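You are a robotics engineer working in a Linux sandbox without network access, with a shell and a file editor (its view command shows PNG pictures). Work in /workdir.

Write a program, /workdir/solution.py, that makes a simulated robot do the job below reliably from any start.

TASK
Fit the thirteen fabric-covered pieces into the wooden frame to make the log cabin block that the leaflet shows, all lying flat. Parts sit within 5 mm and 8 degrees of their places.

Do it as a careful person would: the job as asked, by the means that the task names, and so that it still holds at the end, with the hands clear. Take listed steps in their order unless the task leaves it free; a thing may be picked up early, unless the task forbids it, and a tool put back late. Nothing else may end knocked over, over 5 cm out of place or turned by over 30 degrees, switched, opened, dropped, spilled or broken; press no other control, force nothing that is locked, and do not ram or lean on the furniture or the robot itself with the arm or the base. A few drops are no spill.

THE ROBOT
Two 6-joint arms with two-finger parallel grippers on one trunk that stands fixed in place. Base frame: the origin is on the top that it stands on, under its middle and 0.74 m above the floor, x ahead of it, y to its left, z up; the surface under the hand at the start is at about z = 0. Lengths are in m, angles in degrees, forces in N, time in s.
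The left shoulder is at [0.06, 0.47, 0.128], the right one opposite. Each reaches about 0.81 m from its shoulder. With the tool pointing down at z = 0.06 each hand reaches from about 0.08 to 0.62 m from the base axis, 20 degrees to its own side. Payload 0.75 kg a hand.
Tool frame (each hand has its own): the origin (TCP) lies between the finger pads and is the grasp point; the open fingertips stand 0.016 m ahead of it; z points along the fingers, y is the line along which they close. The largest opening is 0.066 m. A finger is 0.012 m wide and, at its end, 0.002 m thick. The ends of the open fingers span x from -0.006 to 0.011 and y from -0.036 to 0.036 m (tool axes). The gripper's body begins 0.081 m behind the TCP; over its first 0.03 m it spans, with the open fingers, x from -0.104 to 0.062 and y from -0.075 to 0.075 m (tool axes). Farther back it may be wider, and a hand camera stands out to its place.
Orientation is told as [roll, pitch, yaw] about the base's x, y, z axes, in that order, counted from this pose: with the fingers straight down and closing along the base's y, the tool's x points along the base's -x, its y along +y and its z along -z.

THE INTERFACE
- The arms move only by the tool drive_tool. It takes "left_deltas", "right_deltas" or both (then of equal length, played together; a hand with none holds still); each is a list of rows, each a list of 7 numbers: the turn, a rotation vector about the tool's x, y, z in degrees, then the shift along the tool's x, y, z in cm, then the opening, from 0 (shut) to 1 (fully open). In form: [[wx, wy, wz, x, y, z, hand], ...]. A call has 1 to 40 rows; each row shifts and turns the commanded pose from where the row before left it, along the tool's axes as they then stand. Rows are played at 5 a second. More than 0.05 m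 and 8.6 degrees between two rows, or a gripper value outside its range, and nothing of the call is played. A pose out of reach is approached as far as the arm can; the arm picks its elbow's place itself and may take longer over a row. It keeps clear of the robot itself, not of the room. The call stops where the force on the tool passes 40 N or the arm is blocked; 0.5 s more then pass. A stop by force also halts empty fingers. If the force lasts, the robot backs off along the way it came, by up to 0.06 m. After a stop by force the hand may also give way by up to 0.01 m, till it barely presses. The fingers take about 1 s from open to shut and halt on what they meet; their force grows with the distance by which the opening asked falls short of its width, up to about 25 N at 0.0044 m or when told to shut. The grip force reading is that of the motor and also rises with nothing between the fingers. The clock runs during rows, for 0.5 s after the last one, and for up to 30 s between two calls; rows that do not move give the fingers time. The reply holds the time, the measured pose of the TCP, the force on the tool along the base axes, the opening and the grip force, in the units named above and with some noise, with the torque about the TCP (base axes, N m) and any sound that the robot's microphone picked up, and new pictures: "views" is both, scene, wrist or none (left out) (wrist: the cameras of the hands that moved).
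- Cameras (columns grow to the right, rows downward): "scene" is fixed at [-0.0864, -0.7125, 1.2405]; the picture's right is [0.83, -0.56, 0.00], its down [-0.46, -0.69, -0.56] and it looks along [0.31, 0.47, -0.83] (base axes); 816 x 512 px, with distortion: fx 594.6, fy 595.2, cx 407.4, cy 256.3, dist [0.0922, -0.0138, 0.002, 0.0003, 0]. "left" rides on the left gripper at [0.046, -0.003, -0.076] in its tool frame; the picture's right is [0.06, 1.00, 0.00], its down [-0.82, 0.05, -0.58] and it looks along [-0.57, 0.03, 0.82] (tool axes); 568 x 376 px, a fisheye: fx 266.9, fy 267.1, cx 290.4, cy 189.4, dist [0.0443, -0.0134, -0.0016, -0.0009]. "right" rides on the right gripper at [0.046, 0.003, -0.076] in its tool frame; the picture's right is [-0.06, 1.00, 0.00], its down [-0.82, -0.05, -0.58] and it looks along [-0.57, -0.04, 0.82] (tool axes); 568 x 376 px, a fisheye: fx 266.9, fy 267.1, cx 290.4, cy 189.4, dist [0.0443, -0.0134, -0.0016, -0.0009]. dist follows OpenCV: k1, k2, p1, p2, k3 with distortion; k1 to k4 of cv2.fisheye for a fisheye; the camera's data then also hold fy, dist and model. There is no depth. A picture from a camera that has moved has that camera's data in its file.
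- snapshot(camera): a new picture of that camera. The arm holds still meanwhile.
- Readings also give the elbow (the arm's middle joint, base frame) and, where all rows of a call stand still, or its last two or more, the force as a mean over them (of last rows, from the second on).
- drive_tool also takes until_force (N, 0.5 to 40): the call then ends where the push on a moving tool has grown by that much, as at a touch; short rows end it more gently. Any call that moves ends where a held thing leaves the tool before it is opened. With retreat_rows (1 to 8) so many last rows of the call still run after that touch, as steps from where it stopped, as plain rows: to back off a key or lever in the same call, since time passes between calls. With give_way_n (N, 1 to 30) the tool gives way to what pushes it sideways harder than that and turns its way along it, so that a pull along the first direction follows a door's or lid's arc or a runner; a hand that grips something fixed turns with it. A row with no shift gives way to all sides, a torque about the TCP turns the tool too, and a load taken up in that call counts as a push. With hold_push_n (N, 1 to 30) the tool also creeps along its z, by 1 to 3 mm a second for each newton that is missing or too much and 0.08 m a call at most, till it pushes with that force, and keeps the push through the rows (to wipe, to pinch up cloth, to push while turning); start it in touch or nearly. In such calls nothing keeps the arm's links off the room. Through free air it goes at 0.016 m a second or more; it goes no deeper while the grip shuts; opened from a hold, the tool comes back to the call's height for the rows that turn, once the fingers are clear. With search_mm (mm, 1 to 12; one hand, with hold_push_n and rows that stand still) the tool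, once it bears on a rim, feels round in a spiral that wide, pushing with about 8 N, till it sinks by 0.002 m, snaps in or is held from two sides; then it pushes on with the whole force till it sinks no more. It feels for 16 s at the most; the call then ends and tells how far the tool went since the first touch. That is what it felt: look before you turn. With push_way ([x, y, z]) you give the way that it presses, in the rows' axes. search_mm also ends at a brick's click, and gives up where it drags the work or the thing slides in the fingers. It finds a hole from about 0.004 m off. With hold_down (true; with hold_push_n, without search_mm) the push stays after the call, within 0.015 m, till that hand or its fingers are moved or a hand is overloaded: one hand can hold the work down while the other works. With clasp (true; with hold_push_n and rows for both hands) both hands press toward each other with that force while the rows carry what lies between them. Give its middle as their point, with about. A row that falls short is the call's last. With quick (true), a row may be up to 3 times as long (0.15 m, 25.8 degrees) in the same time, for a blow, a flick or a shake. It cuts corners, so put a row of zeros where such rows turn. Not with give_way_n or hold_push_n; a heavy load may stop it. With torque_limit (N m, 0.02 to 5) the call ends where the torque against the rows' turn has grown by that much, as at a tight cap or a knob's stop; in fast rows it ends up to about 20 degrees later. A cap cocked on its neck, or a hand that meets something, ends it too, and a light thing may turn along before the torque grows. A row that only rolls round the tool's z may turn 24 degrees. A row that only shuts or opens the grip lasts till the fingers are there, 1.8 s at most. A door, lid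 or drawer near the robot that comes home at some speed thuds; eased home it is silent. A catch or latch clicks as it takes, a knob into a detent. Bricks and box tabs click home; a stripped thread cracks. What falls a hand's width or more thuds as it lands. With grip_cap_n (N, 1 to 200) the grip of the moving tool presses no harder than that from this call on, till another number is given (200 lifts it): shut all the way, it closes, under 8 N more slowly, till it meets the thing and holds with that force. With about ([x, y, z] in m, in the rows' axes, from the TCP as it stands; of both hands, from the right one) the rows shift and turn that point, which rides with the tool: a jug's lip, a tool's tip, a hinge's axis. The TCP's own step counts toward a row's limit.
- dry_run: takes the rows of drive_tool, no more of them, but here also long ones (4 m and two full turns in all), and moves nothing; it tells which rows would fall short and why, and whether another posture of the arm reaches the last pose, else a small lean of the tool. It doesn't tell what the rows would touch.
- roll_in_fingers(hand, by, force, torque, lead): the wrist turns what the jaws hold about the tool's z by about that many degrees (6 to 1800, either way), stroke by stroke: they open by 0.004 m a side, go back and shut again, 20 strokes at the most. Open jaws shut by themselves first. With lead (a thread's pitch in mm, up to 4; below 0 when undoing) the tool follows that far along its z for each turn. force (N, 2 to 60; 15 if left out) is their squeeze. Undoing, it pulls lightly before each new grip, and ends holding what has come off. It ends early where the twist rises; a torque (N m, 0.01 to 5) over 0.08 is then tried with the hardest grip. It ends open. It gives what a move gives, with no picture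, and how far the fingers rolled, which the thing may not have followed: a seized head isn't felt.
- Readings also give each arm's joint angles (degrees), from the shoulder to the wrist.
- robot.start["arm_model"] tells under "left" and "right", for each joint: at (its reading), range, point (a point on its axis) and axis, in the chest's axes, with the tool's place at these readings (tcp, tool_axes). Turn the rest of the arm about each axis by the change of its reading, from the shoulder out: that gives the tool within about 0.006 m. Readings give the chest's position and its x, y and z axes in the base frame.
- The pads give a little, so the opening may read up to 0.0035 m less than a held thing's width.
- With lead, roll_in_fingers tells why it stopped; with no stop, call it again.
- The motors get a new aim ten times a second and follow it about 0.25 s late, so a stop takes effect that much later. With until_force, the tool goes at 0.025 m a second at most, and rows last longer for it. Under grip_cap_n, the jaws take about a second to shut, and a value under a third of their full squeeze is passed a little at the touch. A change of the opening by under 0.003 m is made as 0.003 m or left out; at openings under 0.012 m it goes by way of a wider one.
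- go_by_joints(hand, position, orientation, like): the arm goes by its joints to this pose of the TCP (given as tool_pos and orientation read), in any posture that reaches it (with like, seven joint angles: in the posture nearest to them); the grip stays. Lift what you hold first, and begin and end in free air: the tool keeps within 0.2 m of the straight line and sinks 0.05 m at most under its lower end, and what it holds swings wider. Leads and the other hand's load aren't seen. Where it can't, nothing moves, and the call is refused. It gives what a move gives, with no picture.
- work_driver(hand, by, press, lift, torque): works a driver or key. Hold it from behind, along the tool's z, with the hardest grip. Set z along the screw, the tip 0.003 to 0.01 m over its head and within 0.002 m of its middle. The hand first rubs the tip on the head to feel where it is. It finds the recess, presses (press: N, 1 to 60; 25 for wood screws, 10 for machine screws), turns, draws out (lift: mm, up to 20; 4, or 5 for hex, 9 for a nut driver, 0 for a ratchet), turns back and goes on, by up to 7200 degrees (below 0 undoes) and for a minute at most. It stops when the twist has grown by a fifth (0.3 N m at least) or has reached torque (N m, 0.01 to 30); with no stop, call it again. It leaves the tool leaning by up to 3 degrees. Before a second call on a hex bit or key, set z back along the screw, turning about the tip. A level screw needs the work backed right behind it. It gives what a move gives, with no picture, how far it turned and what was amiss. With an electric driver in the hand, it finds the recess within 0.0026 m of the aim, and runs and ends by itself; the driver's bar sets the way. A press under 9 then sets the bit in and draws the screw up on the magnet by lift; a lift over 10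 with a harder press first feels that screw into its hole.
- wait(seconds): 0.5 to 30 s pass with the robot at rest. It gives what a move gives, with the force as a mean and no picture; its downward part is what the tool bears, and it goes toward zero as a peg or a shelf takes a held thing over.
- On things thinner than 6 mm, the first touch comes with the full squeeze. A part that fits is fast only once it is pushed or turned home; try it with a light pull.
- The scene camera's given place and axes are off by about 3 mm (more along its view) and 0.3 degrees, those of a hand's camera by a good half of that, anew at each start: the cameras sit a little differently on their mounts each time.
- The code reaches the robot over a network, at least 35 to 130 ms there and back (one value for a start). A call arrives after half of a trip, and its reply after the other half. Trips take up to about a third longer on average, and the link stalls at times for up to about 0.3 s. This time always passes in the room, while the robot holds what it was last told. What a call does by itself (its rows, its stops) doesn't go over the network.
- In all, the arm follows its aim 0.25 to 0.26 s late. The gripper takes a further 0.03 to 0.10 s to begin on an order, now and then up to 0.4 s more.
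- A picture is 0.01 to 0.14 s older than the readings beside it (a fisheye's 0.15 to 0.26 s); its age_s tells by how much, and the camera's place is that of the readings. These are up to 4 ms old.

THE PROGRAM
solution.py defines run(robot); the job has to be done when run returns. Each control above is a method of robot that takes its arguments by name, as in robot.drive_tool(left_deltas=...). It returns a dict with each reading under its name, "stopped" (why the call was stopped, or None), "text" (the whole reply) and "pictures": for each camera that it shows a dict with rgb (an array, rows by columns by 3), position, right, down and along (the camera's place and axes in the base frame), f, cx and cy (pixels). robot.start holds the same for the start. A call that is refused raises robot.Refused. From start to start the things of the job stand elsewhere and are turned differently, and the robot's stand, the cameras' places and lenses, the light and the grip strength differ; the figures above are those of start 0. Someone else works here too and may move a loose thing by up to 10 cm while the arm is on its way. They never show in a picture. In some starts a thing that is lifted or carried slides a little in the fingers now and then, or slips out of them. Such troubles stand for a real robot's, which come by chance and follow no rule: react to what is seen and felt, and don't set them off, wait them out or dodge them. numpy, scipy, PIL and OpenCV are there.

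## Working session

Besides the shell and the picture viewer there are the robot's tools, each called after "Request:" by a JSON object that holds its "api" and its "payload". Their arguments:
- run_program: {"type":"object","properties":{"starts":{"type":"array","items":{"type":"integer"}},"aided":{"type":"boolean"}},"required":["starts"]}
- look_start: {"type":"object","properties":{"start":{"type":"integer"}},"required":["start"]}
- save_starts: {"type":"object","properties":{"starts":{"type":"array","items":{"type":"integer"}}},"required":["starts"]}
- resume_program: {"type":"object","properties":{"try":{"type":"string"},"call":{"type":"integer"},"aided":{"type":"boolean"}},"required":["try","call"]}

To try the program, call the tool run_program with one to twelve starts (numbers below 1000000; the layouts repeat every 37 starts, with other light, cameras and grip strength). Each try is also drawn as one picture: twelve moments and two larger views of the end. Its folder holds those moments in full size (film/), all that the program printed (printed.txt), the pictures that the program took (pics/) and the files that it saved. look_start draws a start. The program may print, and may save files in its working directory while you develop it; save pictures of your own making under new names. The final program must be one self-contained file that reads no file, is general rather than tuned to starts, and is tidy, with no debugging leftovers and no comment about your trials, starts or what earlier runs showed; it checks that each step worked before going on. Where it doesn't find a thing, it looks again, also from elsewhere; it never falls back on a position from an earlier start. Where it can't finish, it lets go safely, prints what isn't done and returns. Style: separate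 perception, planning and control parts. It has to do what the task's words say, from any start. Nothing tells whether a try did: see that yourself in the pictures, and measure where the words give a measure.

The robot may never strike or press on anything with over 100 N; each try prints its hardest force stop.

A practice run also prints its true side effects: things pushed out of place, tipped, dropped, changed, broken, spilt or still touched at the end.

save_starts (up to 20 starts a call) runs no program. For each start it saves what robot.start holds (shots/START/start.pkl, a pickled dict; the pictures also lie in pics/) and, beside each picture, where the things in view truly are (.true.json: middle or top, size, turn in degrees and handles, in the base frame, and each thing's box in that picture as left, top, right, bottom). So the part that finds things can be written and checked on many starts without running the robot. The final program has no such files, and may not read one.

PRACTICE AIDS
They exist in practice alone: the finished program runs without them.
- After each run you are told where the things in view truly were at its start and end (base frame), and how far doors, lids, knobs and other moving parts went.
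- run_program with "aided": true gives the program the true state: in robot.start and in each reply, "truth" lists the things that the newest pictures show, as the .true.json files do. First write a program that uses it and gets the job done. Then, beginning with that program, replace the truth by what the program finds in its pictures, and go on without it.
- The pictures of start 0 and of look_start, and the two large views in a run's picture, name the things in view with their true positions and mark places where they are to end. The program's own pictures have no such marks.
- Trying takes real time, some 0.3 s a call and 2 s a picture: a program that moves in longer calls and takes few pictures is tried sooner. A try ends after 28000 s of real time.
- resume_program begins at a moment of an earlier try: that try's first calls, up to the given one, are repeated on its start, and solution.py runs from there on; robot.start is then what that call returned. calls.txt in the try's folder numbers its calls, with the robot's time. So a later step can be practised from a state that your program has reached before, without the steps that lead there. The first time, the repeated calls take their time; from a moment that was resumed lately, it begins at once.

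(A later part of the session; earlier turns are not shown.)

```bash
cd /workdir; wc -l src/*.py; ls v/dump; cat /tmp/d1 /tmp/d2 | tail; cat src/a_geom.py src/b_cam.py
```

```text
  103 src/a_geom.py
  152 src/b_cam.py
  213 src/c_colour.py
  368 src/d_block.py
  130 src/e_model.py
  349 src/f_plan.py
  170 src/g_arm.py
  316 src/h_job.py
 1801 total
012_start37.pkl
012_start39.pkl
012_start42.pkl
012_start43.pkl
012_start50.pkl
012_start56.pkl
012_start62.pkl
012_start67.pkl
012_start72.pkl
014_start37.pkl
014_start43.pkl
014_start59.pkl
014_start62.pkl
014_start59 753 
014_start37 781 
014_start43 684 
014_start62 788 
"""Fits the thirteen pieces of a log cabin block into their frame.

All poses are 4x4 matrices in the axes of the cutting mat's printed grid. The
hand cameras locate themselves on that grid, which corrects the arms' readings.
"""
import heapq
import itertools
from dataclasses import dataclass, replace

import cv2
import numpy as np
from scipy.spatial import cKDTree
from scipy.spatial.transform import Rotation

MM = 0.001
DEG = np.pi / 180
X, Y, Z = np.eye(3)

GRID_PITCH = 25.4 * MM
GRID_HEIGHT = 0.6 * MM
CELL = 25 * MM
PIECE_HEIGHT = 20 * MM
BOARD_HEIGHT = 6 * MM
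FRAME_OUTER = 211 * MM
FRAME_INNER = 176 * MM
FRAME_HEIGHT = 20 * MM
FRAME_FLOOR = 10 * MM
FINGERTIP = 16 * MM
FULL_OPENING = 66 * MM


# ---------------------------------------------------------------------------
# Geometry
# ---------------------------------------------------------------------------

def turn(vector):
    return cv2.Rodrigues(np.asarray(vector, float))[0]


def turn_vector(matrix):
    return Rotation.from_matrix(matrix).as_rotvec()


def pose(position=(0, 0, 0), axes=np.eye(3)):
    result = np.eye(4)
    result[:3, :3] = axes
    result[:3, 3] = position
    return result


def inverse(a):
    return pose(-a[:3, :3].T @ a[:3, 3], a[:3, :3].T)


def transform(a, points):
    return np.asarray(points) @ a[:3, :3].T + a[:3, 3]


def difference(a, b):
    """The shift and the turn, along the common axes, that take pose b to pose a."""
    return np.r_[a[:3, 3] - b[:3, 3], turn_vector(a[:3, :3] @ b[:3, :3].T)]


def nudged(a, step):
    return pose(a[:3, 3] + step[:3], turn(step[3:]) @ a[:3, :3])


def shifted(a, shift):
    return pose(a[:3, 3] + shift, a[:3, :3])


def at_height(a, height):
    return shifted(a, Z * (height - a[2, 3]))


def flat_pose(x, y, z, yaw):
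    return pose((x, y, z), turn(Z * yaw))


def turned_about(a, quarters):
    return a @ pose(axes=turn(Z * quarters * np.pi / 2))


def flattened(a):
    return flat_pose(*a[:2, 3], 0, yaw_of(a))


def yaw_of(a):
    return np.arctan2(a[1, 0], a[0, 0])


def roll_of(a):
    return np.arctan2(a[2, 1], a[2, 2])


def wrapped(value, period=2 * np.pi):
    return (value + period / 2) % period - period / 2


def unit(vectors):
    return vectors / (np.linalg.norm(vectors, axis=-1, keepdims=True) + 1e-12)


# ---------------------------------------------------------------------------
# Perception: cameras and the mat's grid
# ---------------------------------------------------------------------------

class View:
    """A hand camera's fisheye picture and the pose it was taken from."""

    def __init__(self, picture):
        axes = np.column_stack([picture["right"], picture["down"], picture["along"]])
        self.pose = pose(picture["position"], Rotation.from_matrix(axes).as_matrix())
        self.focal = np.array([picture["f"], picture["fy"]])
        self.centre = np.array([picture["cx"], picture["cy"]])
        self.lens = np.r_[np.asarray(picture["dist"])[::-1], 1.0]
        self.rgb = np.ascontiguousarray(picture["rgb"], np.uint8)
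        self.smooth = cv2.GaussianBlur(self.rgb.astype(np.float32), (0, 0), 0.7)
        self.materials = self.open = None

    def project(self, points):
        local = (np.asarray(points) - self.pose[:3, 3]) @ self.pose[:3, :3]
        radius = np.hypot(local[..., 0], local[..., 1]) + 1e-12
        angle = np.minimum(np.arctan2(radius, local[..., 2]), 1.5)
        scale = angle * np.polyval(self.lens, angle ** 2) / radius
        return local[..., :2] * scale[..., None] * self.focal + self.centre

    def rays(self, pixels):
        plane = (np.asarray(pixels, float) - self.centre) / self.focal
        radius = np.linalg.norm(plane, axis=-1, keepdims=True) + 1e-12
        angle = radius
        for _ in range(6):
            angle = radius / np.polyval(self.lens, angle ** 2)
        local = np.concatenate([plane * np.sin(angle) / radius, np.cos(angle)], -1)
        return local @ self.pose[:3, :3].T

    def mask_fingers(self, mount, gap):
        """Marks what the fingers hide. mount: the camera's pose in the tool's axes."""
        height, width = self.rgb.shape[:2]
        pixels = np.dstack(np.meshgrid(np.arange(0, width, 2), np.arange(0, height, 2)))
        rays, (x, y, z) = self.rays(pixels) @ self.pose[:3, :3] @ mount[:3, :3].T, mount[:3, 3]
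        behind = np.maximum(-rays[..., 0], 1e-3)
        near_side, far_side = (np.abs(y + rays[..., 1] * (x - face) / behind) - gap / 2 for face in (7 * MM, -5 * MM))
        depth = z + rays[..., 2] * (x - 7 * MM) / behind
        fingers = (far_side > -1.2 * MM) & (depth < FINGERTIP + 7 * MM - 0.62 * np.clip(near_side, 0, 55 * MM))
        rim = np.linalg.norm((pixels - self.centre) / self.focal, axis=-1) > 1.08
        self.open = cv2.resize((~(fingers | rim)).astype(np.uint8), (width, height), interpolation=cv2.INTER_NEAREST)
        self.open[:3] = self.open[-3:] = self.open[:, :3] = self.open[:, -3:] = 0

    def shows(self, pixels):
        column, row = (np.clip(np.rint(pixels[..., k]), 0, self.open.shape[1 - k] - 1).astype(int) for k in (0, 1))
        return self.open[row, column] > 0


def sample(image, pixels):
    pixels = pixels.astype(np.float32)
    return cv2.remap(image, pixels[..., 0], pixels[..., 1], cv2.INTER_LINEAR, borderMode=cv2.BORDER_REPLICATE)


def mat_mask(rgb):
    red, green, blue = np.moveaxis(cv2.medianBlur(rgb, 7) + np.float32(4), -1, 0)
    mat = (green > 1.12 * red) & (green > 1.04 * blue) & (green > 40)
    return cv2.erode(mat.astype(np.uint8), np.ones((5, 5), np.uint8)) > 0


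def grid_line_points(rgb):
    """Pixels on the mat's printed lines, and each line's direction there."""
    light = cv2.GaussianBlur(np.log(rgb[..., :2].sum(-1, np.float32) + 8), (0, 0), 1.2)
    gx, gy = (cv2.Sobel(light, cv2.CV_32F, *order) / 8 for order in ((1, 0), (0, 1)))
    xx, yy, xy = (cv2.Sobel(light, cv2.CV_32F, *order) / 4 for order in ((2, 0), (0, 2), (1, 1)))
    spread = np.hypot((xx - yy) / 2, xy)
    across, along = (xx + yy) / 2 - spread, (xx + yy) / 2 + spread
    angle = 0.5 * np.arctan2(-2 * xy, yy - xx)
    normal = np.dstack([np.cos(angle), np.sin(angle)])
    crest = -normal * ((gx * normal[..., 0] + gy * normal[..., 1]) / np.minimum(across, -1e-6))[..., None]
    ridge = mat_mask(rgb) & (across < -0.004) & (np.abs(along) < -0.4 * across) & (np.abs(crest).max(-1) <= 0.5)
    ridge[:4] = ridge[-4:] = ridge[:, :4] = ridge[:, -4:] = False
    pixels = np.argwhere(ridge)[:, ::-1] + crest[ridge]
    if len(pixels) < 100:
        return pixels[:0], pixels[:0]
    weight = (ridge * -across).astype(np.float32)
    cos, sin = (cv2.GaussianBlur(weight * f(2 * angle), (0, 0), 2)[ridge] for f in (np.cos, np.sin))
    angle = 0.5 * np.arctan2(sin, cos)
    way = np.c_[-np.sin(angle), np.cos(angle)]
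    tree = cKDTree(pixels)
    straight, ends = np.ones(len(pixels), bool), []
    for reach in (6, -6):
        miss, other = tree.query(pixels + reach * way)
        straight &= (miss < 1.2) & (np.abs((way[other] * way).sum(1)) > 0.95)
        ends.append(pixels[other])
    return pixels[straight], unit(ends[0] - ends[1])[straight]


def square_to_grid(planes):
    """The turn that lays the lines' viewing planes along x and y, and the axis that crosses each line."""
    total = np.eye(3)
    for scale in (0.12, 0.08, 0.05, 0.035, 0.025, 0.02, 0.02):
        normals = planes @ total.T
        crossing = (np.abs(normals[:, 1]) > np.abs(normals[:, 0])).astype(int)
        way = np.eye(3)[1 - crossing]
        miss, slope = (normals * way).sum(1), np.cross(normals, way)
        weighted = slope.T / (1 + (miss / scale) ** 2) ** 2
        total = turn(-np.linalg.solve(weighted @ slope + 0.05 * np.eye(3), weighted @ miss)) @ total
    return total, crossing, np.abs(miss) < 0.12


def grid_phase(rays, crossing, height):
    """The tilt and the position at which the lines repeat most nearly at the grid's pitch."""
    thin = slice(None, None, max(1, len(rays) // 300))
    rays, crossing = rays[thin], crossing[thin]
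    heights = height + np.arange(-20, 20, 2) * MM
    best = (-1, None, None)
    for tilt in itertools.product(np.arange(-1.6, 1.7, 0.8) * DEG, repeat=2):
        tilted = turn(np.r_[tilt, 0])
        turned = rays @ tilted.T
        slope = turned[np.arange(len(rays)), crossing] / -turned[:, 2]
        waves = np.exp(2j * np.pi / GRID_PITCH * np.outer(heights, slope)) @ np.eye(2)[crossing]
        strength = np.abs(waves).sum(1)
        k = strength.argmax()
        if strength[k] > best[0]:
            best = strength[k], tilted, np.r_[-np.angle(waves[k]) / (2 * np.pi) * GRID_PITCH, heights[k]]
    return best[1:]


def locate_on_grid(view):
    """The camera's pose and its covariance, in the grid cell nearest to view.pose; None if the grid is unclear."""
    pixels, way = grid_line_points(view.rgb)
    rays = view.rays(pixels)
    steep = rays[:, 2] < -0.45
    if steep.sum() < 100:
        return None
    rays = rays[steep]
    total, crossing, fits = square_to_grid(unit(np.cross(rays, view.rays(pixels + way / 2)[steep])))
    rays, crossing = rays[fits], crossing[fits]
    if len(rays) < 100:
        return None
    tilt, place = grid_phase(rays @ total.T, crossing, view.pose[2, 3])
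    total, index = tilt @ total, np.arange(len(rays))
    for scale in (3, 2, 1.2, 0.8, 0.6, 0.5, 0.5, 0.5):
        turned = rays @ total.T
        reach = -place[2] / turned[:, 2:]
        line = np.round((place + turned * reach)[index, crossing] / GRID_PITCH) * GRID_PITCH
        planes = unit(np.eye(3)[crossing] * place[2] + np.outer(line - place[crossing], Z))
        miss = (planes * turned).sum(1) * view.focal[0]
        slope = np.c_[planes / reach, np.cross(turned, planes)] * view.focal[0]
        weighted = slope.T / (1 + (miss / scale) ** 2) ** 2
        information = weighted @ slope + 1e-3 * np.eye(6)
        step = -np.linalg.solve(information, weighted @ miss)
        place, total = place + step[:3], turn(step[3:]) @ total
    if np.mean(np.abs(miss) < 0.8) < 0.78:
        return None
    place[:2] = view.pose[:2, 3] + wrapped(place[:2] - view.pose[:2, 3], GRID_PITCH)
    return pose(place + Z * GRID_HEIGHT, total @ view.pose[:3, :3]), np.linalg.inv(information)
```

```bash
cd /workdir; cat src/c_colour.py src/d_block.py
```

```text
# ---------------------------------------------------------------------------
# Perception: materials and outlines
# ---------------------------------------------------------------------------

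# Hue and its tolerance in degrees, and the least saturation, in log chroma about white.
HUES = {"blue": (127, 18, 0.19), "purple": (58, 9, 0.3), "pink": (31, 18, 0.12), "red": (1, 10, 0.2),
        "teal": (180, 14, 0.13), "yellow": (-85, 16, 0.37), "wood": (-77, 34, 0.11), "rail": (-29, 14, 0.16),
        "mat": (-140, 26, 0.2)}
WHITE_IN_PRINT = ("pink", "teal", "red")
WHITE_OVER_MAT = np.array([0.29, 0.0, 0.18])


def ramp(value, zero, one):
    return np.clip((value - zero) / (one - zero), 0, 1).astype(np.float32)


def mat_colour(rgb):
    """The mat's log colour, which serves as the camera's white balance; None if too little of it shows."""
    mat = mat_mask(rgb)
    return np.median(np.log(rgb[mat] + 4.0), 0) if mat.sum() > 4000 else None


def material_maps(rgb, mat):
    """For each material, how much each pixel looks like it, from 0 to 1."""
    log = np.log(cv2.GaussianBlur(rgb.astype(np.float32), (0, 0), 0.7) + 4) - mat.astype(np.float32)
    light = log.mean(-1)
    red, green, blue = np.moveaxis(log - WHITE_OVER_MAT.astype(np.float32), -1, 0)
    saturation, hue = np.hypot(red - green, blue - green), np.arctan2(blue - green, red - green) / DEG
    lit = ramp(light, -1.3, -0.9)
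    maps = {name: lit * ramp(saturation, 0.7 * least, 1.3 * least) * ramp(np.abs(wrapped(hue - aim, 360)), width + 3, width - 3)
            for name, (aim, width, least) in HUES.items()}
    maps["white"] = ramp(saturation + 0.04 * ramp(light, 0.1, 0.4), 0.16, 0.1) * ramp(light, -0.35, 0.05)
    maps["wood"] *= 1 - maps["yellow"]
    maps["ground"], maps["light"] = np.maximum(maps["mat"], maps["wood"]), 1.5 * light
    return maps


@dataclass
class Box:
    pose: np.ndarray
    size: np.ndarray
    material: str
    marks: np.ndarray = None

    def edge_points(self, spacing):
        """Points along the twelve edges, and the edges' directions."""
        points, ways = [], []
        for axis in range(3):
            length = self.size[axis] - 5 * MM
            steps = np.linspace(-length / 2, length / 2, max(2, round(length / spacing) + 1))
            for signs in itertools.product((-0.5, 0.5), repeat=2):
                middle = np.insert(signs, axis, 0) * self.size
                points.append(middle + np.outer(steps, np.eye(3)[axis]))
                ways.append(np.tile(np.eye(3)[axis], (len(steps), 1)))
        return transform(self.pose, np.vstack(points)), np.vstack(ways) @ self.pose[:3, :3].T

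    def entry(self, origin, rays):
        """How far each ray goes before it enters the box (infinite if it misses), and the axis of that face."""
        origin, rays = transform(inverse(self.pose), origin), rays @ self.pose[:3, :3] + 1e-12
        first, second = (-self.size / 2 - origin) / rays, (self.size / 2 - origin) / rays
        near, leave = np.minimum(first, second), np.maximum(first, second).min(-1)
        enter = near.max(-1)
        return np.where((enter < leave) & (enter > 0), enter, np.inf), near.argmax(-1)

    def distance(self, points):
        outside = np.abs(transform(inverse(self.pose), points)) - self.size / 2
        return np.linalg.norm(np.maximum(outside, 0), axis=-1) + np.minimum(outside.max(-1), 0)

    def ground_distance(self, points):
        """The distance as seen from above, for a box that lies about level."""
        return self.distance(points * (1, 1, 0) + Z * self.pose[2, 3])

    def placed(self, parent):
        return Box(parent @ self.pose, self.size, self.material, self.marks)


def pattern_marks(view, box):
    """Where the print on a box's top changes colour: points, and steps of 1 mm toward its main colour, in the box's axes."""
    pitch = 0.5 * MM
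    x, y = (np.arange(-half + MM, half - MM, pitch) for half in box.size[:2] / 2)
    points = np.stack(np.broadcast_arrays(x[None], y[:, None], box.size[2] / 2), -1)
    pixels = view.project(transform(box.pose, points))
    colour, main = sample(view.smooth, pixels), cv2.GaussianBlur(sample(view.materials[box.material], pixels), (0, 0), 1.5)
    rise = np.dstack([cv2.Sobel(main, cv2.CV_32F, *order) for order in ((1, 0), (0, 1))] + [0 * main])
    edges = (cv2.Canny(colour.astype(np.uint8), 40, 80) > 0) & (np.linalg.norm(rise, axis=-1) > 0.7) & view.shows(pixels)
    edges[:3] = edges[-3:] = edges[:, :3] = edges[:, -3:] = False
    marks = np.stack([points[edges], unit(rise[edges]) * MM], 1)
    return marks[np.random.default_rng(0).permutation(len(marks))[:int(box.size[0] / MM)]]


def cast(view, pixels, boxes):
    """The material first met behind each pixel, whether its face points up, and its distance."""
    rays = view.rays(pixels)
    material, upward, distance = np.full(len(rays), "ground", "U8"), np.zeros(len(rays)), np.full(len(rays), 9.0)
    for box in boxes:
        reach, face = box.entry(view.pose[:3, 3], rays)
        nearer = reach < distance
        material[nearer], upward[nearer], distance[nearer] = box.material, np.abs(box.pose[2, face[nearer]]), reach[nearer]
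    return material, upward > 0.7, distance


class Outline:
    """The borders between materials, and the creases, that a group of boxes would show in a view."""

    def __init__(self, view, boxes, where, others, spacing):
        self.view = view
        boxes = [box.placed(where) for box in boxes]
        points, ways = (np.vstack(part) for part in zip(*(box.edge_points(spacing) for box in boxes)))
        pixels = view.project(points)
        normals = unit(view.project(points + ways * MM) - pixels)[:, ::-1] * (1, -1)
        probes = pixels + np.array([0, -0.5, 0.5, -3.5, 3.5])[:, None, None] * normals
        material, top, distance = (part.reshape(5, -1) for part in cast(view, probes.reshape(-1, 2), [*boxes, *others]))
        seen = view.shows(pixels) & (distance[0] > np.linalg.norm(points - view.pose[:3, 3], axis=1) - MM)
        border = material[1] != material[2]
        keep = seen & (border | (top[1] != top[2])) & (material[1:3] == material[3:]).all(0)
        trust = np.where((top[1:3] != top[3:]).any(0), 0.1, np.where(border & (top[1] | top[2]), 1, 0.4))
        sides = np.where(border, material[1:3], np.where(top[1:3], "light", ""))
        parts = [(points[keep], normals[keep], sides[:, keep].T, trust[keep], np.zeros(keep.sum(), bool))]
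        parts += [self.printed(box) for box in boxes if box.marks is not None]
        points, self.normals, self.sides, self.trust, self.is_mark = (np.concatenate(part) for part in zip(*parts))
        self.pixels = view.project(points)
        moves = [transform(nudged(where, step) @ inverse(where), points) for step in np.eye(6) * 1e-5]
        self.slope = np.array([((view.project(move) - self.pixels) * self.normals).sum(1) for move in moves]).T / 1e-5

    def printed(self, box):
        points, steps = box.marks[:, 0], box.marks[:, 1]
        pixels, inward, beside = (self.view.project(transform(box.pose, points + step)) for step in (0, steps, np.cross(Z, steps)))
        normals = unit(beside - pixels)[:, ::-1] * (1, -1)
        scale = ((pixels - inward) * normals).sum(1)
        keep = self.view.shows(pixels) & (np.abs(scale) > 0.9)
        count = keep.sum()
        return (transform(box.pose, points[keep]), (normals * np.sign(scale)[:, None])[keep],
                np.tile([box.material, ""], (count, 1)), np.ones(count), np.ones(count, bool))

    def across(self, offsets):
        return self.pixels[:, None] + self.normals[:, None] * offsets[:, None]

    def step_profile(self, reach, width):
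        """For each point and whole-pixel offset, how well the materials change there as they should."""
        pixels = self.across(np.arange(-reach - width + 0.5, reach + width))
        maps, before = self.view.materials, np.zeros(pixels.shape[:2], np.float32)
        white = sample(maps["white"], pixels) * ~self.is_mark[:, None]
        for names, sign in zip(self.sides.T, (1, -1)):
            for name in set(names) - {""}:
                rows = names == name
                likeness = sample(maps[name], pixels[rows])
                before[rows] += sign * (np.maximum(likeness, 0.6 * white[rows]) if name in WHITE_IN_PRINT else likeness)
        total = np.pad(np.cumsum(before, 1), ((0, 0), (1, 0)))
        return np.clip((2 * total[:, width:-width] - total[:, :-2 * width] - total[:, 2 * width:]) / width, -0.5, 1)

    def measure(self):
        """For each point: the offset of the sharpest change of colour, its weight, its say, and whether it is as foretold."""
        steps = np.arange(-3, 3.1, 0.5)
        colours = sample(self.view.smooth, self.across(steps))
        change = colours[:, -3:].mean(1) - colours[:, :3].mean(1)
        rate = np.einsum("nkc,nc->nk", colours[:, 2:] - colours[:, :-2], unit(change))
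        rate = np.maximum(rate - 0.5 * rate.max(1, keepdims=True), 0) + 1e-6
        offsets = rate @ steps[1:-1] / rate.sum(1)
        match = ramp(self.step_profile(1, 3).max(1), 0.05, 0.4)
        weight = self.trust * match * ramp(np.linalg.norm(change, axis=1), 10, 40)
        return offsets, weight, self.trust, (match > 0.5) & (np.abs(offsets) < 1.2)


@dataclass
class Fit:
    pose: np.ndarray
    covariance: np.ndarray
    quality: float
    support: float


def search_outlines(outlines, spread, offset, rng):
    """The step that best lays the outlines on the pictures' borders, by the cross-entropy method."""
    reach, prior = 24, np.linalg.inv(spread)
    profile = np.vstack([outline.step_profile(reach, 4) for outline in outlines])
    slope, trust = np.vstack([outline.slope for outline in outlines]), np.concatenate([outline.trust for outline in outlines])
    mean, scatter, index = offset, spread * 1.5, np.arange(len(slope))
    for _ in range(7):
        steps = mean + rng.standard_normal((1200, 6)) @ np.linalg.cholesky(scatter).T
        column = np.clip(np.rint(steps @ slope.T) + reach, 0, 2 * reach).astype(int)
        score = 80 * profile[index, column] @ trust / trust.sum() - 0.5 * (((steps - offset) @ prior) * (steps - offset)).sum(1)
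        best = steps[np.argsort(-score)[:40]]
        mean, scatter = best.mean(0), 1.3 * np.cov(best.T) + 1e-3 * spread
    return mean


def on_table(shift, angle):
    """The spread of a thing that stands flat on the table."""
    return [shift, shift, 0.2 * MM, 0.1 * DEG, 0.1 * DEG, angle]


def fit_boxes(views, boxes, guess, spread, others=(), spacing=2.5 * MM):
    """Fits the pose of a rigid group of boxes. spread: the guess's deviations along its own axes."""
    own_axes = np.kron(np.eye(2), guess[:3, :3])
    spread = own_axes @ np.diag(np.square(spread)) @ own_axes.T
    prior, rng, where = np.linalg.inv(spread), np.random.default_rng(0), guess
    for scale in (None, None, 2.0, 1.0, 0.7, 0.7):
        around = [box.placed(where @ inverse(guess)) for box in others]
        outlines = [Outline(view, boxes, where, around, spacing) for view in views]
        outlines = [outline for outline in outlines if len(outline.trust) >= 8]
        if not outlines:
            return Fit(guess, spread, 0.0, 0)
        if scale is None:
            where = nudged(where, search_outlines(outlines, spread, difference(guess, where), rng))
            continue
        offsets, weight, say, agrees = (np.concatenate(part) for part in zip(*(outline.measure() for outline in outlines)))
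        slope = np.vstack([outline.slope for outline in outlines])
        weighted = slope.T * 2 * weight / (1 + (offsets / scale) ** 2)
        covariance = np.linalg.inv(weighted @ slope + prior)
        where = nudged(where, covariance @ (weighted @ offsets + prior @ difference(guess, where)))
    return Fit(where, covariance, say @ agrees / max(say.sum(), 10), weight @ agrees)


# ---------------------------------------------------------------------------
# Perception: the frame, the leaflet and the pieces
# ---------------------------------------------------------------------------

@dataclass(eq=False)
class Piece:
    """A piece of the block. Its slot's x runs along it toward the piece before it; its y points outward."""

    fabric: str
    cells: int
    slot: np.ndarray
    pose: np.ndarray = None
    marks: np.ndarray = None
    on_side: bool = False
    fitted: bool = False
    handovers: int = 0
    missed_at: tuple = ()

    def __str__(self):
        return f"{self.fabric} {self.cells}-cell piece"

    def forget(self):
        """Notes that the place where it was thought to lie led to nothing."""
        self.pose, self.missed_at = None, (*self.missed_at, self.pose[:3, 3])

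    def turned_like(self, where, model):
        """Of the poses that give it the same shape in that place, the one nearest to the model."""
        options = [turned_about(where, quarters) for quarters in self.turns]
        return min(options, key=lambda option: np.linalg.norm(difference(option, model)))

    @property
    def length(self):
        return self.cells * CELL

    @property
    def turns(self):
        """The quarter turns that leave its shape the same."""
        return range(0, 4, 1 if self.cells == 1 and not self.on_side else 2)

    @property
    def box(self):
        """Its visible shape, without the rounding of its edges."""
        width, height = (PIECE_HEIGHT, CELL) if self.on_side else (CELL, PIECE_HEIGHT)
        return Box(np.eye(4), np.array([self.length - MM, width - MM, height]), self.fabric, self.marks)

    @property
    def slot_box(self):
        return Box(self.slot, np.array([self.length, CELL, PIECE_HEIGHT]), self.fabric)


def without_roll(piece_pose, up=Z):
    """The piece's pose, turned about the middle line of its top until that is level across."""
    along = piece_pose[:3, 0]
    across = unit(np.cross(up, along))
    top = transform(piece_pose, Z * PIECE_HEIGHT / 2)
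    return pose(top, np.column_stack([along, across, np.cross(along, across)])) @ pose(-Z * PIECE_HEIGHT / 2)


def log_cabin():
    """The leaflet's block in its order: three rings from the outside in (far, left, near, right), then the centre."""
    height, pieces = FRAME_FLOOR + PIECE_HEIGHT / 2, []
    for ring, fabrics in zip((3, 2, 1), (("blue", "pink"), ("purple", "yellow"), ("teal", "white"))):
        for side, (shorter, along) in enumerate(((0, 0), (1, -0.5), (1, -0.5), (2, 0))):
            slot = flat_pose(0, 0, height, (side - 1) * np.pi / 2) @ pose((along * CELL, ring * CELL, 0))
            pieces.append(Piece(fabrics[side // 2], 2 * ring + 1 - shorter, slot))
    return pieces + [Piece("red", 1, flat_pose(0, 0, height, -np.pi / 2))]


def frame_boxes():
    rail = np.array([(FRAME_OUTER - FRAME_INNER) / 2, FRAME_OUTER, FRAME_HEIGHT])
    middle = pose(((FRAME_OUTER + FRAME_INNER) / 4, 0, FRAME_HEIGHT / 2))
    floor = Box(pose(Z * FRAME_FLOOR / 2), np.array([FRAME_INNER, FRAME_INNER, FRAME_FLOOR]), "wood")
    return [floor] + [Box(flat_pose(0, 0, 0, side * np.pi / 2) @ middle, rail, "rail") for side in range(4)]
< truncated lines 287-314 >
...tals}, weights + weight
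        self.materials = {name: total / (weights + 1e-4) for name, total in totals.items()}

    def table(self):
        """The area that the mat spans."""
        mat = cv2.morphologyEx((self.materials["mat"] > 0.7).astype(np.uint8), cv2.MORPH_OPEN, np.ones((11, 11), np.uint8))
        return cv2.fillConvexPoly(np.zeros_like(mat), cv2.convexHull(cv2.findNonZero(mat)), 1) if mat.any() else mat

    def mean(self, image, yaw, middle, size):
        """At each spot, the image's mean over a rectangle that lies at middle in axes turned by yaw."""
        half = int((np.abs(middle) + np.divide(size, 2)).sum() / self.PITCH) + 1
        spots = np.dstack(np.meshgrid(*[np.arange(-half, half + 1) * self.PITCH] * 2)) @ turn(Z * yaw)[:2, :2]
        kernel = ramp(np.abs(spots - middle) - np.divide(size, 2), self.PITCH / 2, -self.PITCH / 2).prod(-1)
        return cv2.filter2D(image, -1, kernel / kernel.sum(), borderType=cv2.BORDER_CONSTANT)

    def at(self, image, spots):
        return sample(image, (spots[None, :, :2] - self.points[0, 0, :2]) / self.PITCH)[0]

    def peaks(self, score, yaws, count=1):
        """The score and pose at the highest peaks of score(yaw)."""
        scores = np.array([score(yaw) for yaw in yaws])
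        best = scores.max(0)
        spots = np.argwhere(best == cv2.dilate(best, np.ones((9, 9), np.uint8)))
        spots = spots[np.argsort(-best[tuple(spots.T)])[:count]]
        return [(best[row, column], flat_pose(*self.points[row, column, :2], 0, yaws[scores[:, row, column].argmax()]))
                for row, column in spots]


def best_views(views, where, count):
    """The views that show a place most squarely and most fully."""
    points = transform(where, list(itertools.product((-CELL, 0, CELL), (-CELL, 0, CELL), (0,))))

    def worth(view):
        offset = where[:3, 3] - view.pose[:3, 3]
        return view.shows(view.project(points)).mean() * -offset[2] / (offset @ offset)

    return sorted(views, key=worth, reverse=True)[:count]


def find_frame(views, boxes):
    """The frame's pose, its x pointing away from the robot; None if it doesn't show."""
    top = TopMap(views)
    rail, width = top.materials["rail"], (FRAME_OUTER - FRAME_INNER) / 2

    def score(yaw):
        sides = [top.mean(rail, yaw + side * np.pi / 2, (FRAME_OUTER / 2 - width / 2, 0), (width, FRAME_OUTER)) for side in range(4)]
        return np.mean(sides, 0) + np.min(sides, 0) - top.mean(rail, yaw, (0, 0), (FRAME_INNER - CELL,) * 2)

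    guess = top.peaks(score, np.arange(-45, 45, 5) * DEG)[0][1]
    fit = fit_boxes(best_views(views, guess, 3), boxes, guess, on_table(5 * MM, 2 * DEG), spacing=5 * MM)
    note("find frame", fit=fit)
    return flattened(fit.pose) if fit.quality > 0.4 else None


def find_leaflet(views, frame):
    """The pose of the leaflet's lower edge behind the frame; None if it doesn't show."""
    top = TopMap(views)
    paper, mat, width = top.materials["white"], top.materials["mat"], LEAFLET_SIZE[1]
    behind = top.points[..., 0] > frame[0, 3] + FRAME_OUTER / 4

    def score(yaw):
        edge = top.mean(paper - mat, yaw, (CELL / 2, 0), (CELL, width)) + top.mean(mat - paper, yaw, (-CELL / 2, 0), (CELL, width))
        return behind * (edge + sum(top.mean(mat, yaw, (CELL, way * (width + 2 * CELL) / 2), (2 * CELL, CELL)) for way in (1, -1)) / 4)

    guess = top.peaks(score, np.arange(-30, 31, 3) * DEG)[0][1] @ pose(X * 15 * MM)
    fit = fit_boxes(best_views(views, guess, 4), [LEAFLET_PANEL], guess, on_table(10 * MM, 2 * DEG), spacing=10 * MM)
    note("find leaflet", fit=fit)
    return flattened(fit.pose) if fit.quality > 0.3 else None


def coverage(views, piece, where, others):
    """How evenly the piece's fabric covers its cells there, less how far it goes on beyond them."""
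    middles = [(along - (piece.cells - 1) / 2, 0, 0) for along in (*range(piece.cells), -1, piece.cells)]
    middles += [(0, -1, 0), (0, 1, 0)] * (piece.cells == 1)
    spots = np.array(list(itertools.product(*[np.linspace(-9, 9, 7) * MM] * 2, [PIECE_HEIGHT / 2])))
    points = transform(where, spots + np.array(middles)[:, None] * CELL)
    total, count = 0, 0
    for view in views:
        pixels, rays = view.project(points), unit(points[piece.cells:] - view.pose[:3, 3])
        counted = view.shows(pixels)
        for box in [piece.box.placed(where), *others]:
            if box.material == piece.fabric or (piece.fabric == "white" and box.material in WHITE_IN_PRINT):
                counted[piece.cells:] &= np.isinf(box.entry(view.pose[:3, 3], rays)[0])
        total, count = total + (counted * sample(view.materials[piece.fabric], pixels)).sum(1), count + counted.sum(1)
    inside, beyond = np.split(total / np.maximum(count, 10), [piece.cells])
    return (inside.min() - beyond.max()) / max(inside.mean(), 0.4)


def best_fit(views, piece, guesses, spread, others):
    near = [box for box in others if box.distance(guesses[0][:3, 3]) < piece.length / 2 + 2 * CELL]
    return max((fit_boxes(views, [piece.box], guess, spread, near) for guess in guesses), key=lambda fit: fit.support * fit.quality)


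def fit_lying(views, piece, guess, others=()):
    """Fits a piece that lies near a guess. A square whose print is not known is tried at three turns."""
    angles = (0, 30 * DEG, -30 * DEG) if piece.cells == 1 and piece.marks is None else (0,)
    spread = np.r_[5 * MM, 5 * MM, 3 * MM, np.array([7, min(8, 16 / piece.cells), 5 if piece.cells > 2 else 8]) * DEG]
    return best_fit(views, piece, [guess @ pose(axes=turn(Z * angle)) for angle in angles], spread, others)


def fit_any_way_up(views, piece, guess, others):
    """Fits a piece that may also lean on something or lie on its side. Returns the fit and whether it is on its side."""
    first = fit_lying(views, piece, guess, others)
    options = [(1.2, first, piece.on_side)]
    if first.quality < 0.9:
        for on_side, quarters, roll in itertools.product((False, True), range(1 + (piece.cells == 1)), (0, 28 * DEG, -28 * DEG)):
            rise = 2.5 * MM * (on_side - piece.on_side + bool(roll))
            start = turned_about(without_roll(first.pose), quarters) @ pose(Z * rise, turn(X * roll))
            fit = fit_lying(views, replace(piece, on_side=on_side), start, others)
            options.append((0.85 if on_side or abs(roll_of(fit.pose)) > 20 * DEG else 1.0, fit, on_side))
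    return max(options, key=lambda option: option[0] * option[1].support * option[1].quality ** 2)[1:]


def is_convincing(fit, cover):
    return fit.quality > 0.45 and fit.quality + cover > 0.9 and fit.pose[2, 3] > PIECE_HEIGHT / 2 - 4 * MM


def fit_held(view, piece, guess, others):
    """Fits a piece between the fingers, where it may have slid along or tipped."""
    spread = [2.5 * MM, MM, 2 * MM, 0.4 * DEG, 3 * DEG, 0.7 * DEG]
    fit = best_fit([view], piece, [guess], spread, others)
    if fit.quality < 0.75:
        slides = itertools.product(np.array([0, -7, 7]) * MM, np.array([0, -9, 9]) * DEG)
        wider = best_fit([view], piece, [guess @ pose(X * along, turn(Y * tip)) for along, tip in slides], np.multiply(spread, 1.3), others)
        fit = wider if wider.quality > fit.quality + 0.05 else fit
    return fit


def piece_candidates(top, views, piece, taken):
    """The worth and pose of the places, clear of the boxes that are taken, that look like the piece."""
    cloth = cv2.morphologyEx(top.materials["yellow"], cv2.MORPH_OPEN, np.ones((15, 15), np.uint8))
    cloth = cv2.morphologyEx(cloth, cv2.MORPH_CLOSE, np.ones((61, 61), np.uint8))
    fabric = top.materials[piece.fabric] * top.table() * (1 - 0.9 * cv2.dilate(cloth, np.ones((5, 5), np.uint8)))
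    for box in taken:
        if box.size[2] > CELL:
            fabric[box.distance(top.points) < 15 * MM] = 0
        elif box.material == piece.fabric or (piece.fabric == "white" and box.material != "wood"):
            fabric[box.ground_distance(top.points) < 2 * MM] = 0

    def score(yaw):
        inside = top.mean(fabric, yaw, (0, 0), (piece.length - 4 * MM, CELL - 4 * MM))
        ends = [top.mean(fabric, yaw, (way * (piece.length / 2 + 10 * MM), 0), (12 * MM, CELL)) for way in (1, -1)]
        sides = [top.mean(fabric, yaw, (0, way * (CELL / 2 + 8 * MM)), (piece.length, 10 * MM)) for way in (1, -1)]
        return inside - (sum(sides) + sum(ends) / 2) / 3 - np.max(sides + ends, 0) / 4

    yaws = np.arange(0, 90 if piece.cells == 1 else 180, 6 if piece.cells > 3 else 10) * DEG
    peaks = top.peaks(score, yaws, (8 if piece.fabric == "white" else 4) + len(piece.missed_at))
    for height, guess in peaks:
        if height > max(0.05, 0.4 * peaks[0][0]):
            seen_in = best_views(views, guess, 3)
            level = max(ground_height(taken, piece, guess), BOARD_HEIGHT / 2) + PIECE_HEIGHT / 2
            fit = fit_lying(seen_in, piece, at_height(guess, level), taken)
            cover = coverage(seen_in, piece, fit.pose, taken)
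            note("candidate", piece=piece, height=height, fit=fit, cover=cover)
            if fit.quality + cover + height > 1.4:
                misses = sum(np.linalg.norm(place - fit.pose[:3, 3]) < 15 * MM for place in piece.missed_at)
                yield fit.quality + cover + height - 0.6 * misses, fit.pose


def top_height(boxes, points):
    """The height of the highest level box under any of the points."""
    return max((box.pose[2, 3] + box.size[2] / 2 for box in boxes if box.ground_distance(points).min() < 0), default=0.0)


def ground_height(boxes, piece, where):
    """The height at which a piece would rest on the boxes, taking the mean of its two halves."""
    half = np.outer(np.linspace(0, piece.length / 2 - 6 * MM, 5), X)
    return np.mean([top_height(boxes, transform(where, way * half)) for way in (1, -1)])


def find_pieces(top, views, pieces, taken):
    """The poses of those pieces that the views show. White is sought last, as other prints hold white too."""
    found = {}
    for white in (False, True):
        boxes = taken + [piece.box.placed(where) for piece, where in found.items()]
        candidates = [(worth, piece, where) for piece in pieces if (piece.fabric == "white") == white
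                      for worth, where in piece_candidates(top, views, piece, boxes)]
        for _, piece, where in sorted(candidates, key=lambda candidate: -candidate[0]):
            middles = transform(where, np.outer(np.arange(piece.cells) - (piece.cells - 1) / 2, X * CELL))
            if piece not in found and all(other.box.placed(place).distance(middles).min() > 0 for other, place in found.items()):
                found[piece] = where
    return found


class Scene:
    """What is known of the things on the table."""

    def __init__(self):
        self.pieces = log_cabin()
        self.base = np.eye(4)
        self.frame = self.leaflet = self.top = None

    @property
    def loose(self):
        return [piece for piece in self.pieces if not piece.fitted]

    @property
    def obstacles(self):
        """The things that stand tall."""
        leaflet = [] if self.leaflet is None else [box.placed(self.leaflet) for box in (LEAFLET_PANEL, LEAFLET_STAND)]
        return [box.placed(self.base) for box in MAST] + leaflet

    def block(self, where=np.eye(4)):
        """The frame with the pieces that are fitted."""
        return [box.placed(where) for box in frame_boxes() + [piece.slot_box for piece in self.pieces if piece.fitted]]

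    def neighbours(self, piece):
        """The things that lie low, but for this piece."""
        lying = [other for other in self.loose if other is not piece and other.pose is not None]
        return self.block(self.frame) + [other.box.placed(other.pose) for other in lying]

    def slot(self, piece):
        return self.frame @ piece.slot

    def rims(self, piece):
        """The heights around a piece's slot: ahead, behind, outward and inward."""
        probes = np.array([X * (piece.length + CELL), -X * (piece.length + CELL), Y * 2 * CELL, -Y * 2 * CELL]) / 2
        return [top_height(self.block(), transform(piece.slot, probe[None])) for probe in probes]

    def misfit(self, piece, where):
        """How far a piece lies off its slot: sideways at worst, and upward at its end ahead and its end behind."""
        corners = np.array([(x, y, PIECE_HEIGHT) for x in (piece.length, -piece.length) for y in (CELL, -CELL)]) / 2
        flat = not piece.on_side and abs(roll_of(where)) < 16 * DEG
        where = inverse(self.slot(piece)) @ without_roll(where)
        misses = [transform(turned_about(where, quarters), corners) - corners for quarters in piece.turns]
        miss = min(misses, key=np.linalg.norm)
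        return np.abs(miss[:, :2]).max() if flat else np.inf, miss[:2, 2].max(), miss[2:, 2].max()

    def is_inside(self, piece, where):
        """Whether both ends of a piece are down between the walls of its slot."""
        sideways, *rises = self.misfit(piece, where)
        return sideways < 5 * MM and all(FRAME_FLOOR + rise < rim - 3 * MM for rise, rim in zip(rises, self.rims(piece)))

    def is_seated(self, piece):
        return max(self.misfit(piece, piece.pose)) < SEATED

    def measure(self, piece, views, any_way_up=False):
        """The fit of a piece near where it should lie, and how well its fabric covers that place."""
        neighbours = self.neighbours(piece)
        if any_way_up:
            fit, piece.on_side = fit_any_way_up(views, piece, piece.pose, neighbours)
        else:
            fit = fit_lying(views, piece, piece.pose, neighbours)
        return fit, coverage(views, piece, fit.pose, neighbours)

    def track_frame(self, views, others=()):
        """Follows small moves of the frame; False if it isn't where it was."""
        fit = fit_boxes(views, self.block(), self.frame, on_table(3 * MM, DEG), others, 5 * MM)
        note("frame", views=views, fit=fit, boxes=self.block(), others=others, guess=self.frame)
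        if fit.quality > 0.45:
            known = np.diag(np.square(on_table(1.5 * MM, 0.4 * DEG)))
            gain = known @ np.linalg.inv(known + POINTS_PER_EDGE * fit.covariance)
            self.frame = flattened(nudged(self.frame, gain @ difference(fit.pose, self.frame)))
        return fit.quality > 0.45

    def take_stock(self, views):
        """Finds everything anew; returns whether nothing is missing."""
        frame = find_frame(views, self.block())
        if frame is None:
            return False
        self.frame, leaflet = frame, find_leaflet(views, frame)
        self.leaflet = self.leaflet if leaflet is None else leaflet
        self.top = TopMap(views, self.obstacles)
        for piece in self.loose:
            piece.pose, piece.marks, piece.on_side = None, None, False
        for piece, where in find_pieces(self.top, views, self.loose, self.obstacles + self.block(frame)).items():
            piece.pose = where
        return self.leaflet is not None and all(piece.pose is not None for piece in self.loose)
```

```bash
cd /workdir; sed -n 66,106p src/d_block.py; cat src/e_model.py
```

```text
    return pieces + [Piece("red", 1, flat_pose(0, 0, height, -np.pi / 2))]


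def frame_boxes():
    rail = np.array([(FRAME_OUTER - FRAME_INNER) / 2, FRAME_OUTER, FRAME_HEIGHT])
    middle = pose(((FRAME_OUTER + FRAME_INNER) / 4, 0, FRAME_HEIGHT / 2))
    floor = Box(pose(Z * FRAME_FLOOR / 2), np.array([FRAME_INNER, FRAME_INNER, FRAME_FLOOR]), "wood")
    return [floor] + [Box(flat_pose(0, 0, 0, side * np.pi / 2) @ middle, rail, "rail") for side in range(4)]


SEATED = 3 * MM
POINTS_PER_EDGE = 25
LEAFLET_SIZE = np.array([0.004, 0.42, 0.297])
LEAFLET_PANEL = Box(pose(axes=turn(Y * 28 * DEG)) @ pose(Z * LEAFLET_SIZE[2] / 2), LEAFLET_SIZE, "white")
LEAFLET_STAND = Box(pose((0.13, 0, 0.06)), np.array([0.12, 0.42, 0.12]), "white")
MAST = [Box(pose(Z * 0.015), np.array([0.11, 0.11, 0.03]), "white"), Box(pose(Z * 0.1), np.array([0.07, 0.07, 0.2]), "white")]


class TopMap:
    """What several views show of each material, as seen from straight above at the height of the pieces' tops."""

    PITCH = 2.5 * MM

    def __init__(self, views, hidden_by=()):
        x, y = np.arange(-0.12, 0.74, self.PITCH), np.arange(-0.8, 0.8, self.PITCH)
        self.points = np.stack(np.broadcast_arrays(x[None], y[:, None], PIECE_HEIGHT + BOARD_HEIGHT / 2), -1)
        totals, weights = dict.fromkeys([*HUES, "white"], 0), 0
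        for view in views:
            pixels, offsets = view.project(self.points), self.points - view.pose[:3, 3]
            distance, rays = np.linalg.norm(offsets, axis=-1), unit(offsets)
            seen = view.shows(pixels) & (rays[..., 2] < -0.45)
            for box in hidden_by:
                seen &= np.isinf(box.entry(view.pose[:3, 3], rays)[0])
            samples = {name: sample(view.materials[name], pixels) for name in totals}
            weight = (seen * (rays[..., 2] * 0.3 / distance) ** 4 * np.clip(sum(samples.values()), 0.2, 1)).astype(np.float32)
            totals, weights = {name: totals[name] + weight * samples[name] for name in totals}, weights + weight
        self.materials = {name: total / (weights + 1e-4) for name, total in totals.items()}

    def table(self):
        """The area that the mat spans."""
        mat = cv2.morphologyEx((self.materials["mat"] > 0.7).astype(np.uint8), cv2.MORPH_OPEN, np.ones((11, 11), np.uint8))
# ---------------------------------------------------------------------------
# Arm model: kinematics, and the difference between readings and truth
# ---------------------------------------------------------------------------

DOWN = np.diag([-1.0, 1.0, -1.0])


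def tool_reading(reply, side):
    axes = Rotation.from_euler("xyz", reply[side + "_orientation"], degrees=True).as_matrix()
    return pose(reply[side + "_tool_pos"], axes @ DOWN)


class Kinematics:
    JOINTS = [0, 1, 3, 4, 5, 6]

    def __init__(self, start, side):
        model = start["arm_model"][side]
        chest = pose(start["chest position"], np.array(start["chest axes"]).T)
        self.sign = 1 if side == "left" else -1
        self.rest = np.array(model["at"])[self.JOINTS] * DEG
        self.limits = np.array(model["range"])[self.JOINTS] * DEG
        self.points = transform(chest, model["point"])[self.JOINTS]
        self.axes = unit(np.array(model["axis"])[self.JOINTS] @ chest[:3, :3].T)
        tool = chest @ pose(model["tcp"], np.array(model["tool_axes"]).T)
        self.tool = pose(tool[:3, 3], Rotation.from_matrix(tool[:3, :3]).as_matrix())
        self.wrist = transform(inverse(self.tool), self.points[4])
        self.span = np.linalg.norm(np.diff(self.points[[1, 2, 4]], axis=0), axis=1).sum()

    def chain(self, joints):
        """The tool's pose, and a point on and the direction of each joint's axis."""
        total, points, axes = np.eye(4), [], []
        for point, axis, angle in zip(self.points, self.axes, joints - self.rest):
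            points.append(transform(total, point))
            axes.append(total[:3, :3] @ axis)
            turned = turn(axis * angle)
            total = total @ pose(point - turned @ point, turned)
        return total @ self.tool, np.array(points), np.array(axes)

    def forward(self, joints):
        return self.chain(joints)[0]

    def guess(self, tool):
        ahead, left, _ = transform(tool, self.wrist) - self.points[0]
        heading = np.arctan2(-self.sign * left, ahead)
        roll = wrapped(heading + self.sign * (yaw_of(tool) - np.pi))
        return np.array([heading, 0.3, 1.3, 0, 1.4, roll])

    def wrist_roll(self, tool):
        """The tool's yaw from the arm's heading, counted the way round that the last joint goes."""
        rough, solved = self.guess(tool)[5], self.solve(tool)
        return rough if solved is None else solved[5] + wrapped(rough - solved[5])

    def solve(self, tool, near=None):
        """Joint angles that put the tool there, or None."""
        if np.linalg.norm(transform(tool, self.wrist) - self.points[1]) > self.span:
            return None
        joints = self.guess(tool) if near is None else np.array(near)
        for _ in range(25):
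            reached, points, axes = self.chain(joints)
            miss = difference(tool, reached)
            if np.abs(miss).max() < 1e-6:
                return wrapped(joints) if near is None else joints
            slope = np.c_[np.cross(axes, reached[:3, 3] - points), axes]
            joints += np.clip(np.linalg.solve(slope @ slope.T + 1e-7 * np.eye(6), slope @ miss), -0.4, 0.4)
        return None


class Calibration:
    """Kalman filter over joint offsets, the arm's place on the mat and the camera's seat on the hand."""

    PRIOR = np.r_[np.array([0.5, 0.25, 0.3, 2, 2, 2]) * DEG,
                  np.array([12, 12, 0.3]) * MM, np.full(3, 0.2 * DEG),
                  np.full(3, 1.5 * MM), np.full(3, 0.2 * DEG)]
    DRIFT = np.array([0.04, 0.04, 0.04, 0.12, 0.12, 0.06]) * DEG
    NOISE = np.r_[np.full(3, 0.15 * MM), np.full(3, 0.04 * DEG)]

    def __init__(self, kinematics, mount):
        self.kinematics, self.given_mount = kinematics, mount
        self.state = np.zeros(len(self.PRIOR))
        self.covariance = np.diag(self.PRIOR ** 2)
        self.last_joints = None

    @property
    def base(self):
        foot = self.kinematics.points[0]
        return nudged(pose(foot), self.state[6:12]) @ pose(-foot)

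    @property
    def mount(self):
        return nudged(self.given_mount, self.state[12:])

    def tool(self, joints):
        """Where the tool truly is at these joint readings."""
        return self.base @ self.kinematics.forward(joints + self.state[:6])

    def joints(self, tool, near=None):
        """The joint readings at which the tool is truly there, or None."""
        offsets = self.state[:6]
        joints = self.kinematics.solve(inverse(self.base) @ tool, None if near is None else near + offsets)
        return None if joints is None else joints - offsets

    def slope(self, joints):
        tool, points, axes = self.kinematics.chain(joints + self.state[:6])
        camera = (tool @ self.mount)[:3, 3]
        zero, eye = np.zeros((3, 3)), np.eye(3)
        lever = np.cross(eye, camera - points[0]).T
        return np.block([[np.cross(axes, camera - points).T, eye, lever, tool[:3, :3], zero],
                         [axes.T, zero, eye, zero, tool[:3, :3]]])

    def update(self, joints, camera, covariance):
        """Takes in a measured camera pose; False if it contradicts what is known, even allowing for a load."""
        travel = 0 if self.last_joints is None else np.abs(joints - self.last_joints).max()
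        self.last_joints, before = joints, self.state
        for drift, limit in ((np.clip(travel / (20 * DEG), 0.3, 1), 30), (10, 60)):
            known = self.covariance + np.diag(np.r_[self.DRIFT ** 2 * drift, np.zeros(12)])
            for _ in range(3):
                slope = self.slope(joints)
                miss = difference(camera, self.tool(joints) @ self.mount) + slope @ (self.state - before)
                weight = np.linalg.inv(slope @ known @ slope.T + covariance + np.diag(self.NOISE ** 2))
                gain = known @ slope.T @ weight
                self.state = before + gain @ miss
            if miss @ weight @ miss < limit:
                self.covariance = known - gain @ slope @ known
                return True
            self.state = before
        self.covariance[:6, :6] += np.diag(self.DRIFT ** 2) * 4
        return False

    def shift_origin(self, shift):
        self.state[6:9] += shift
```

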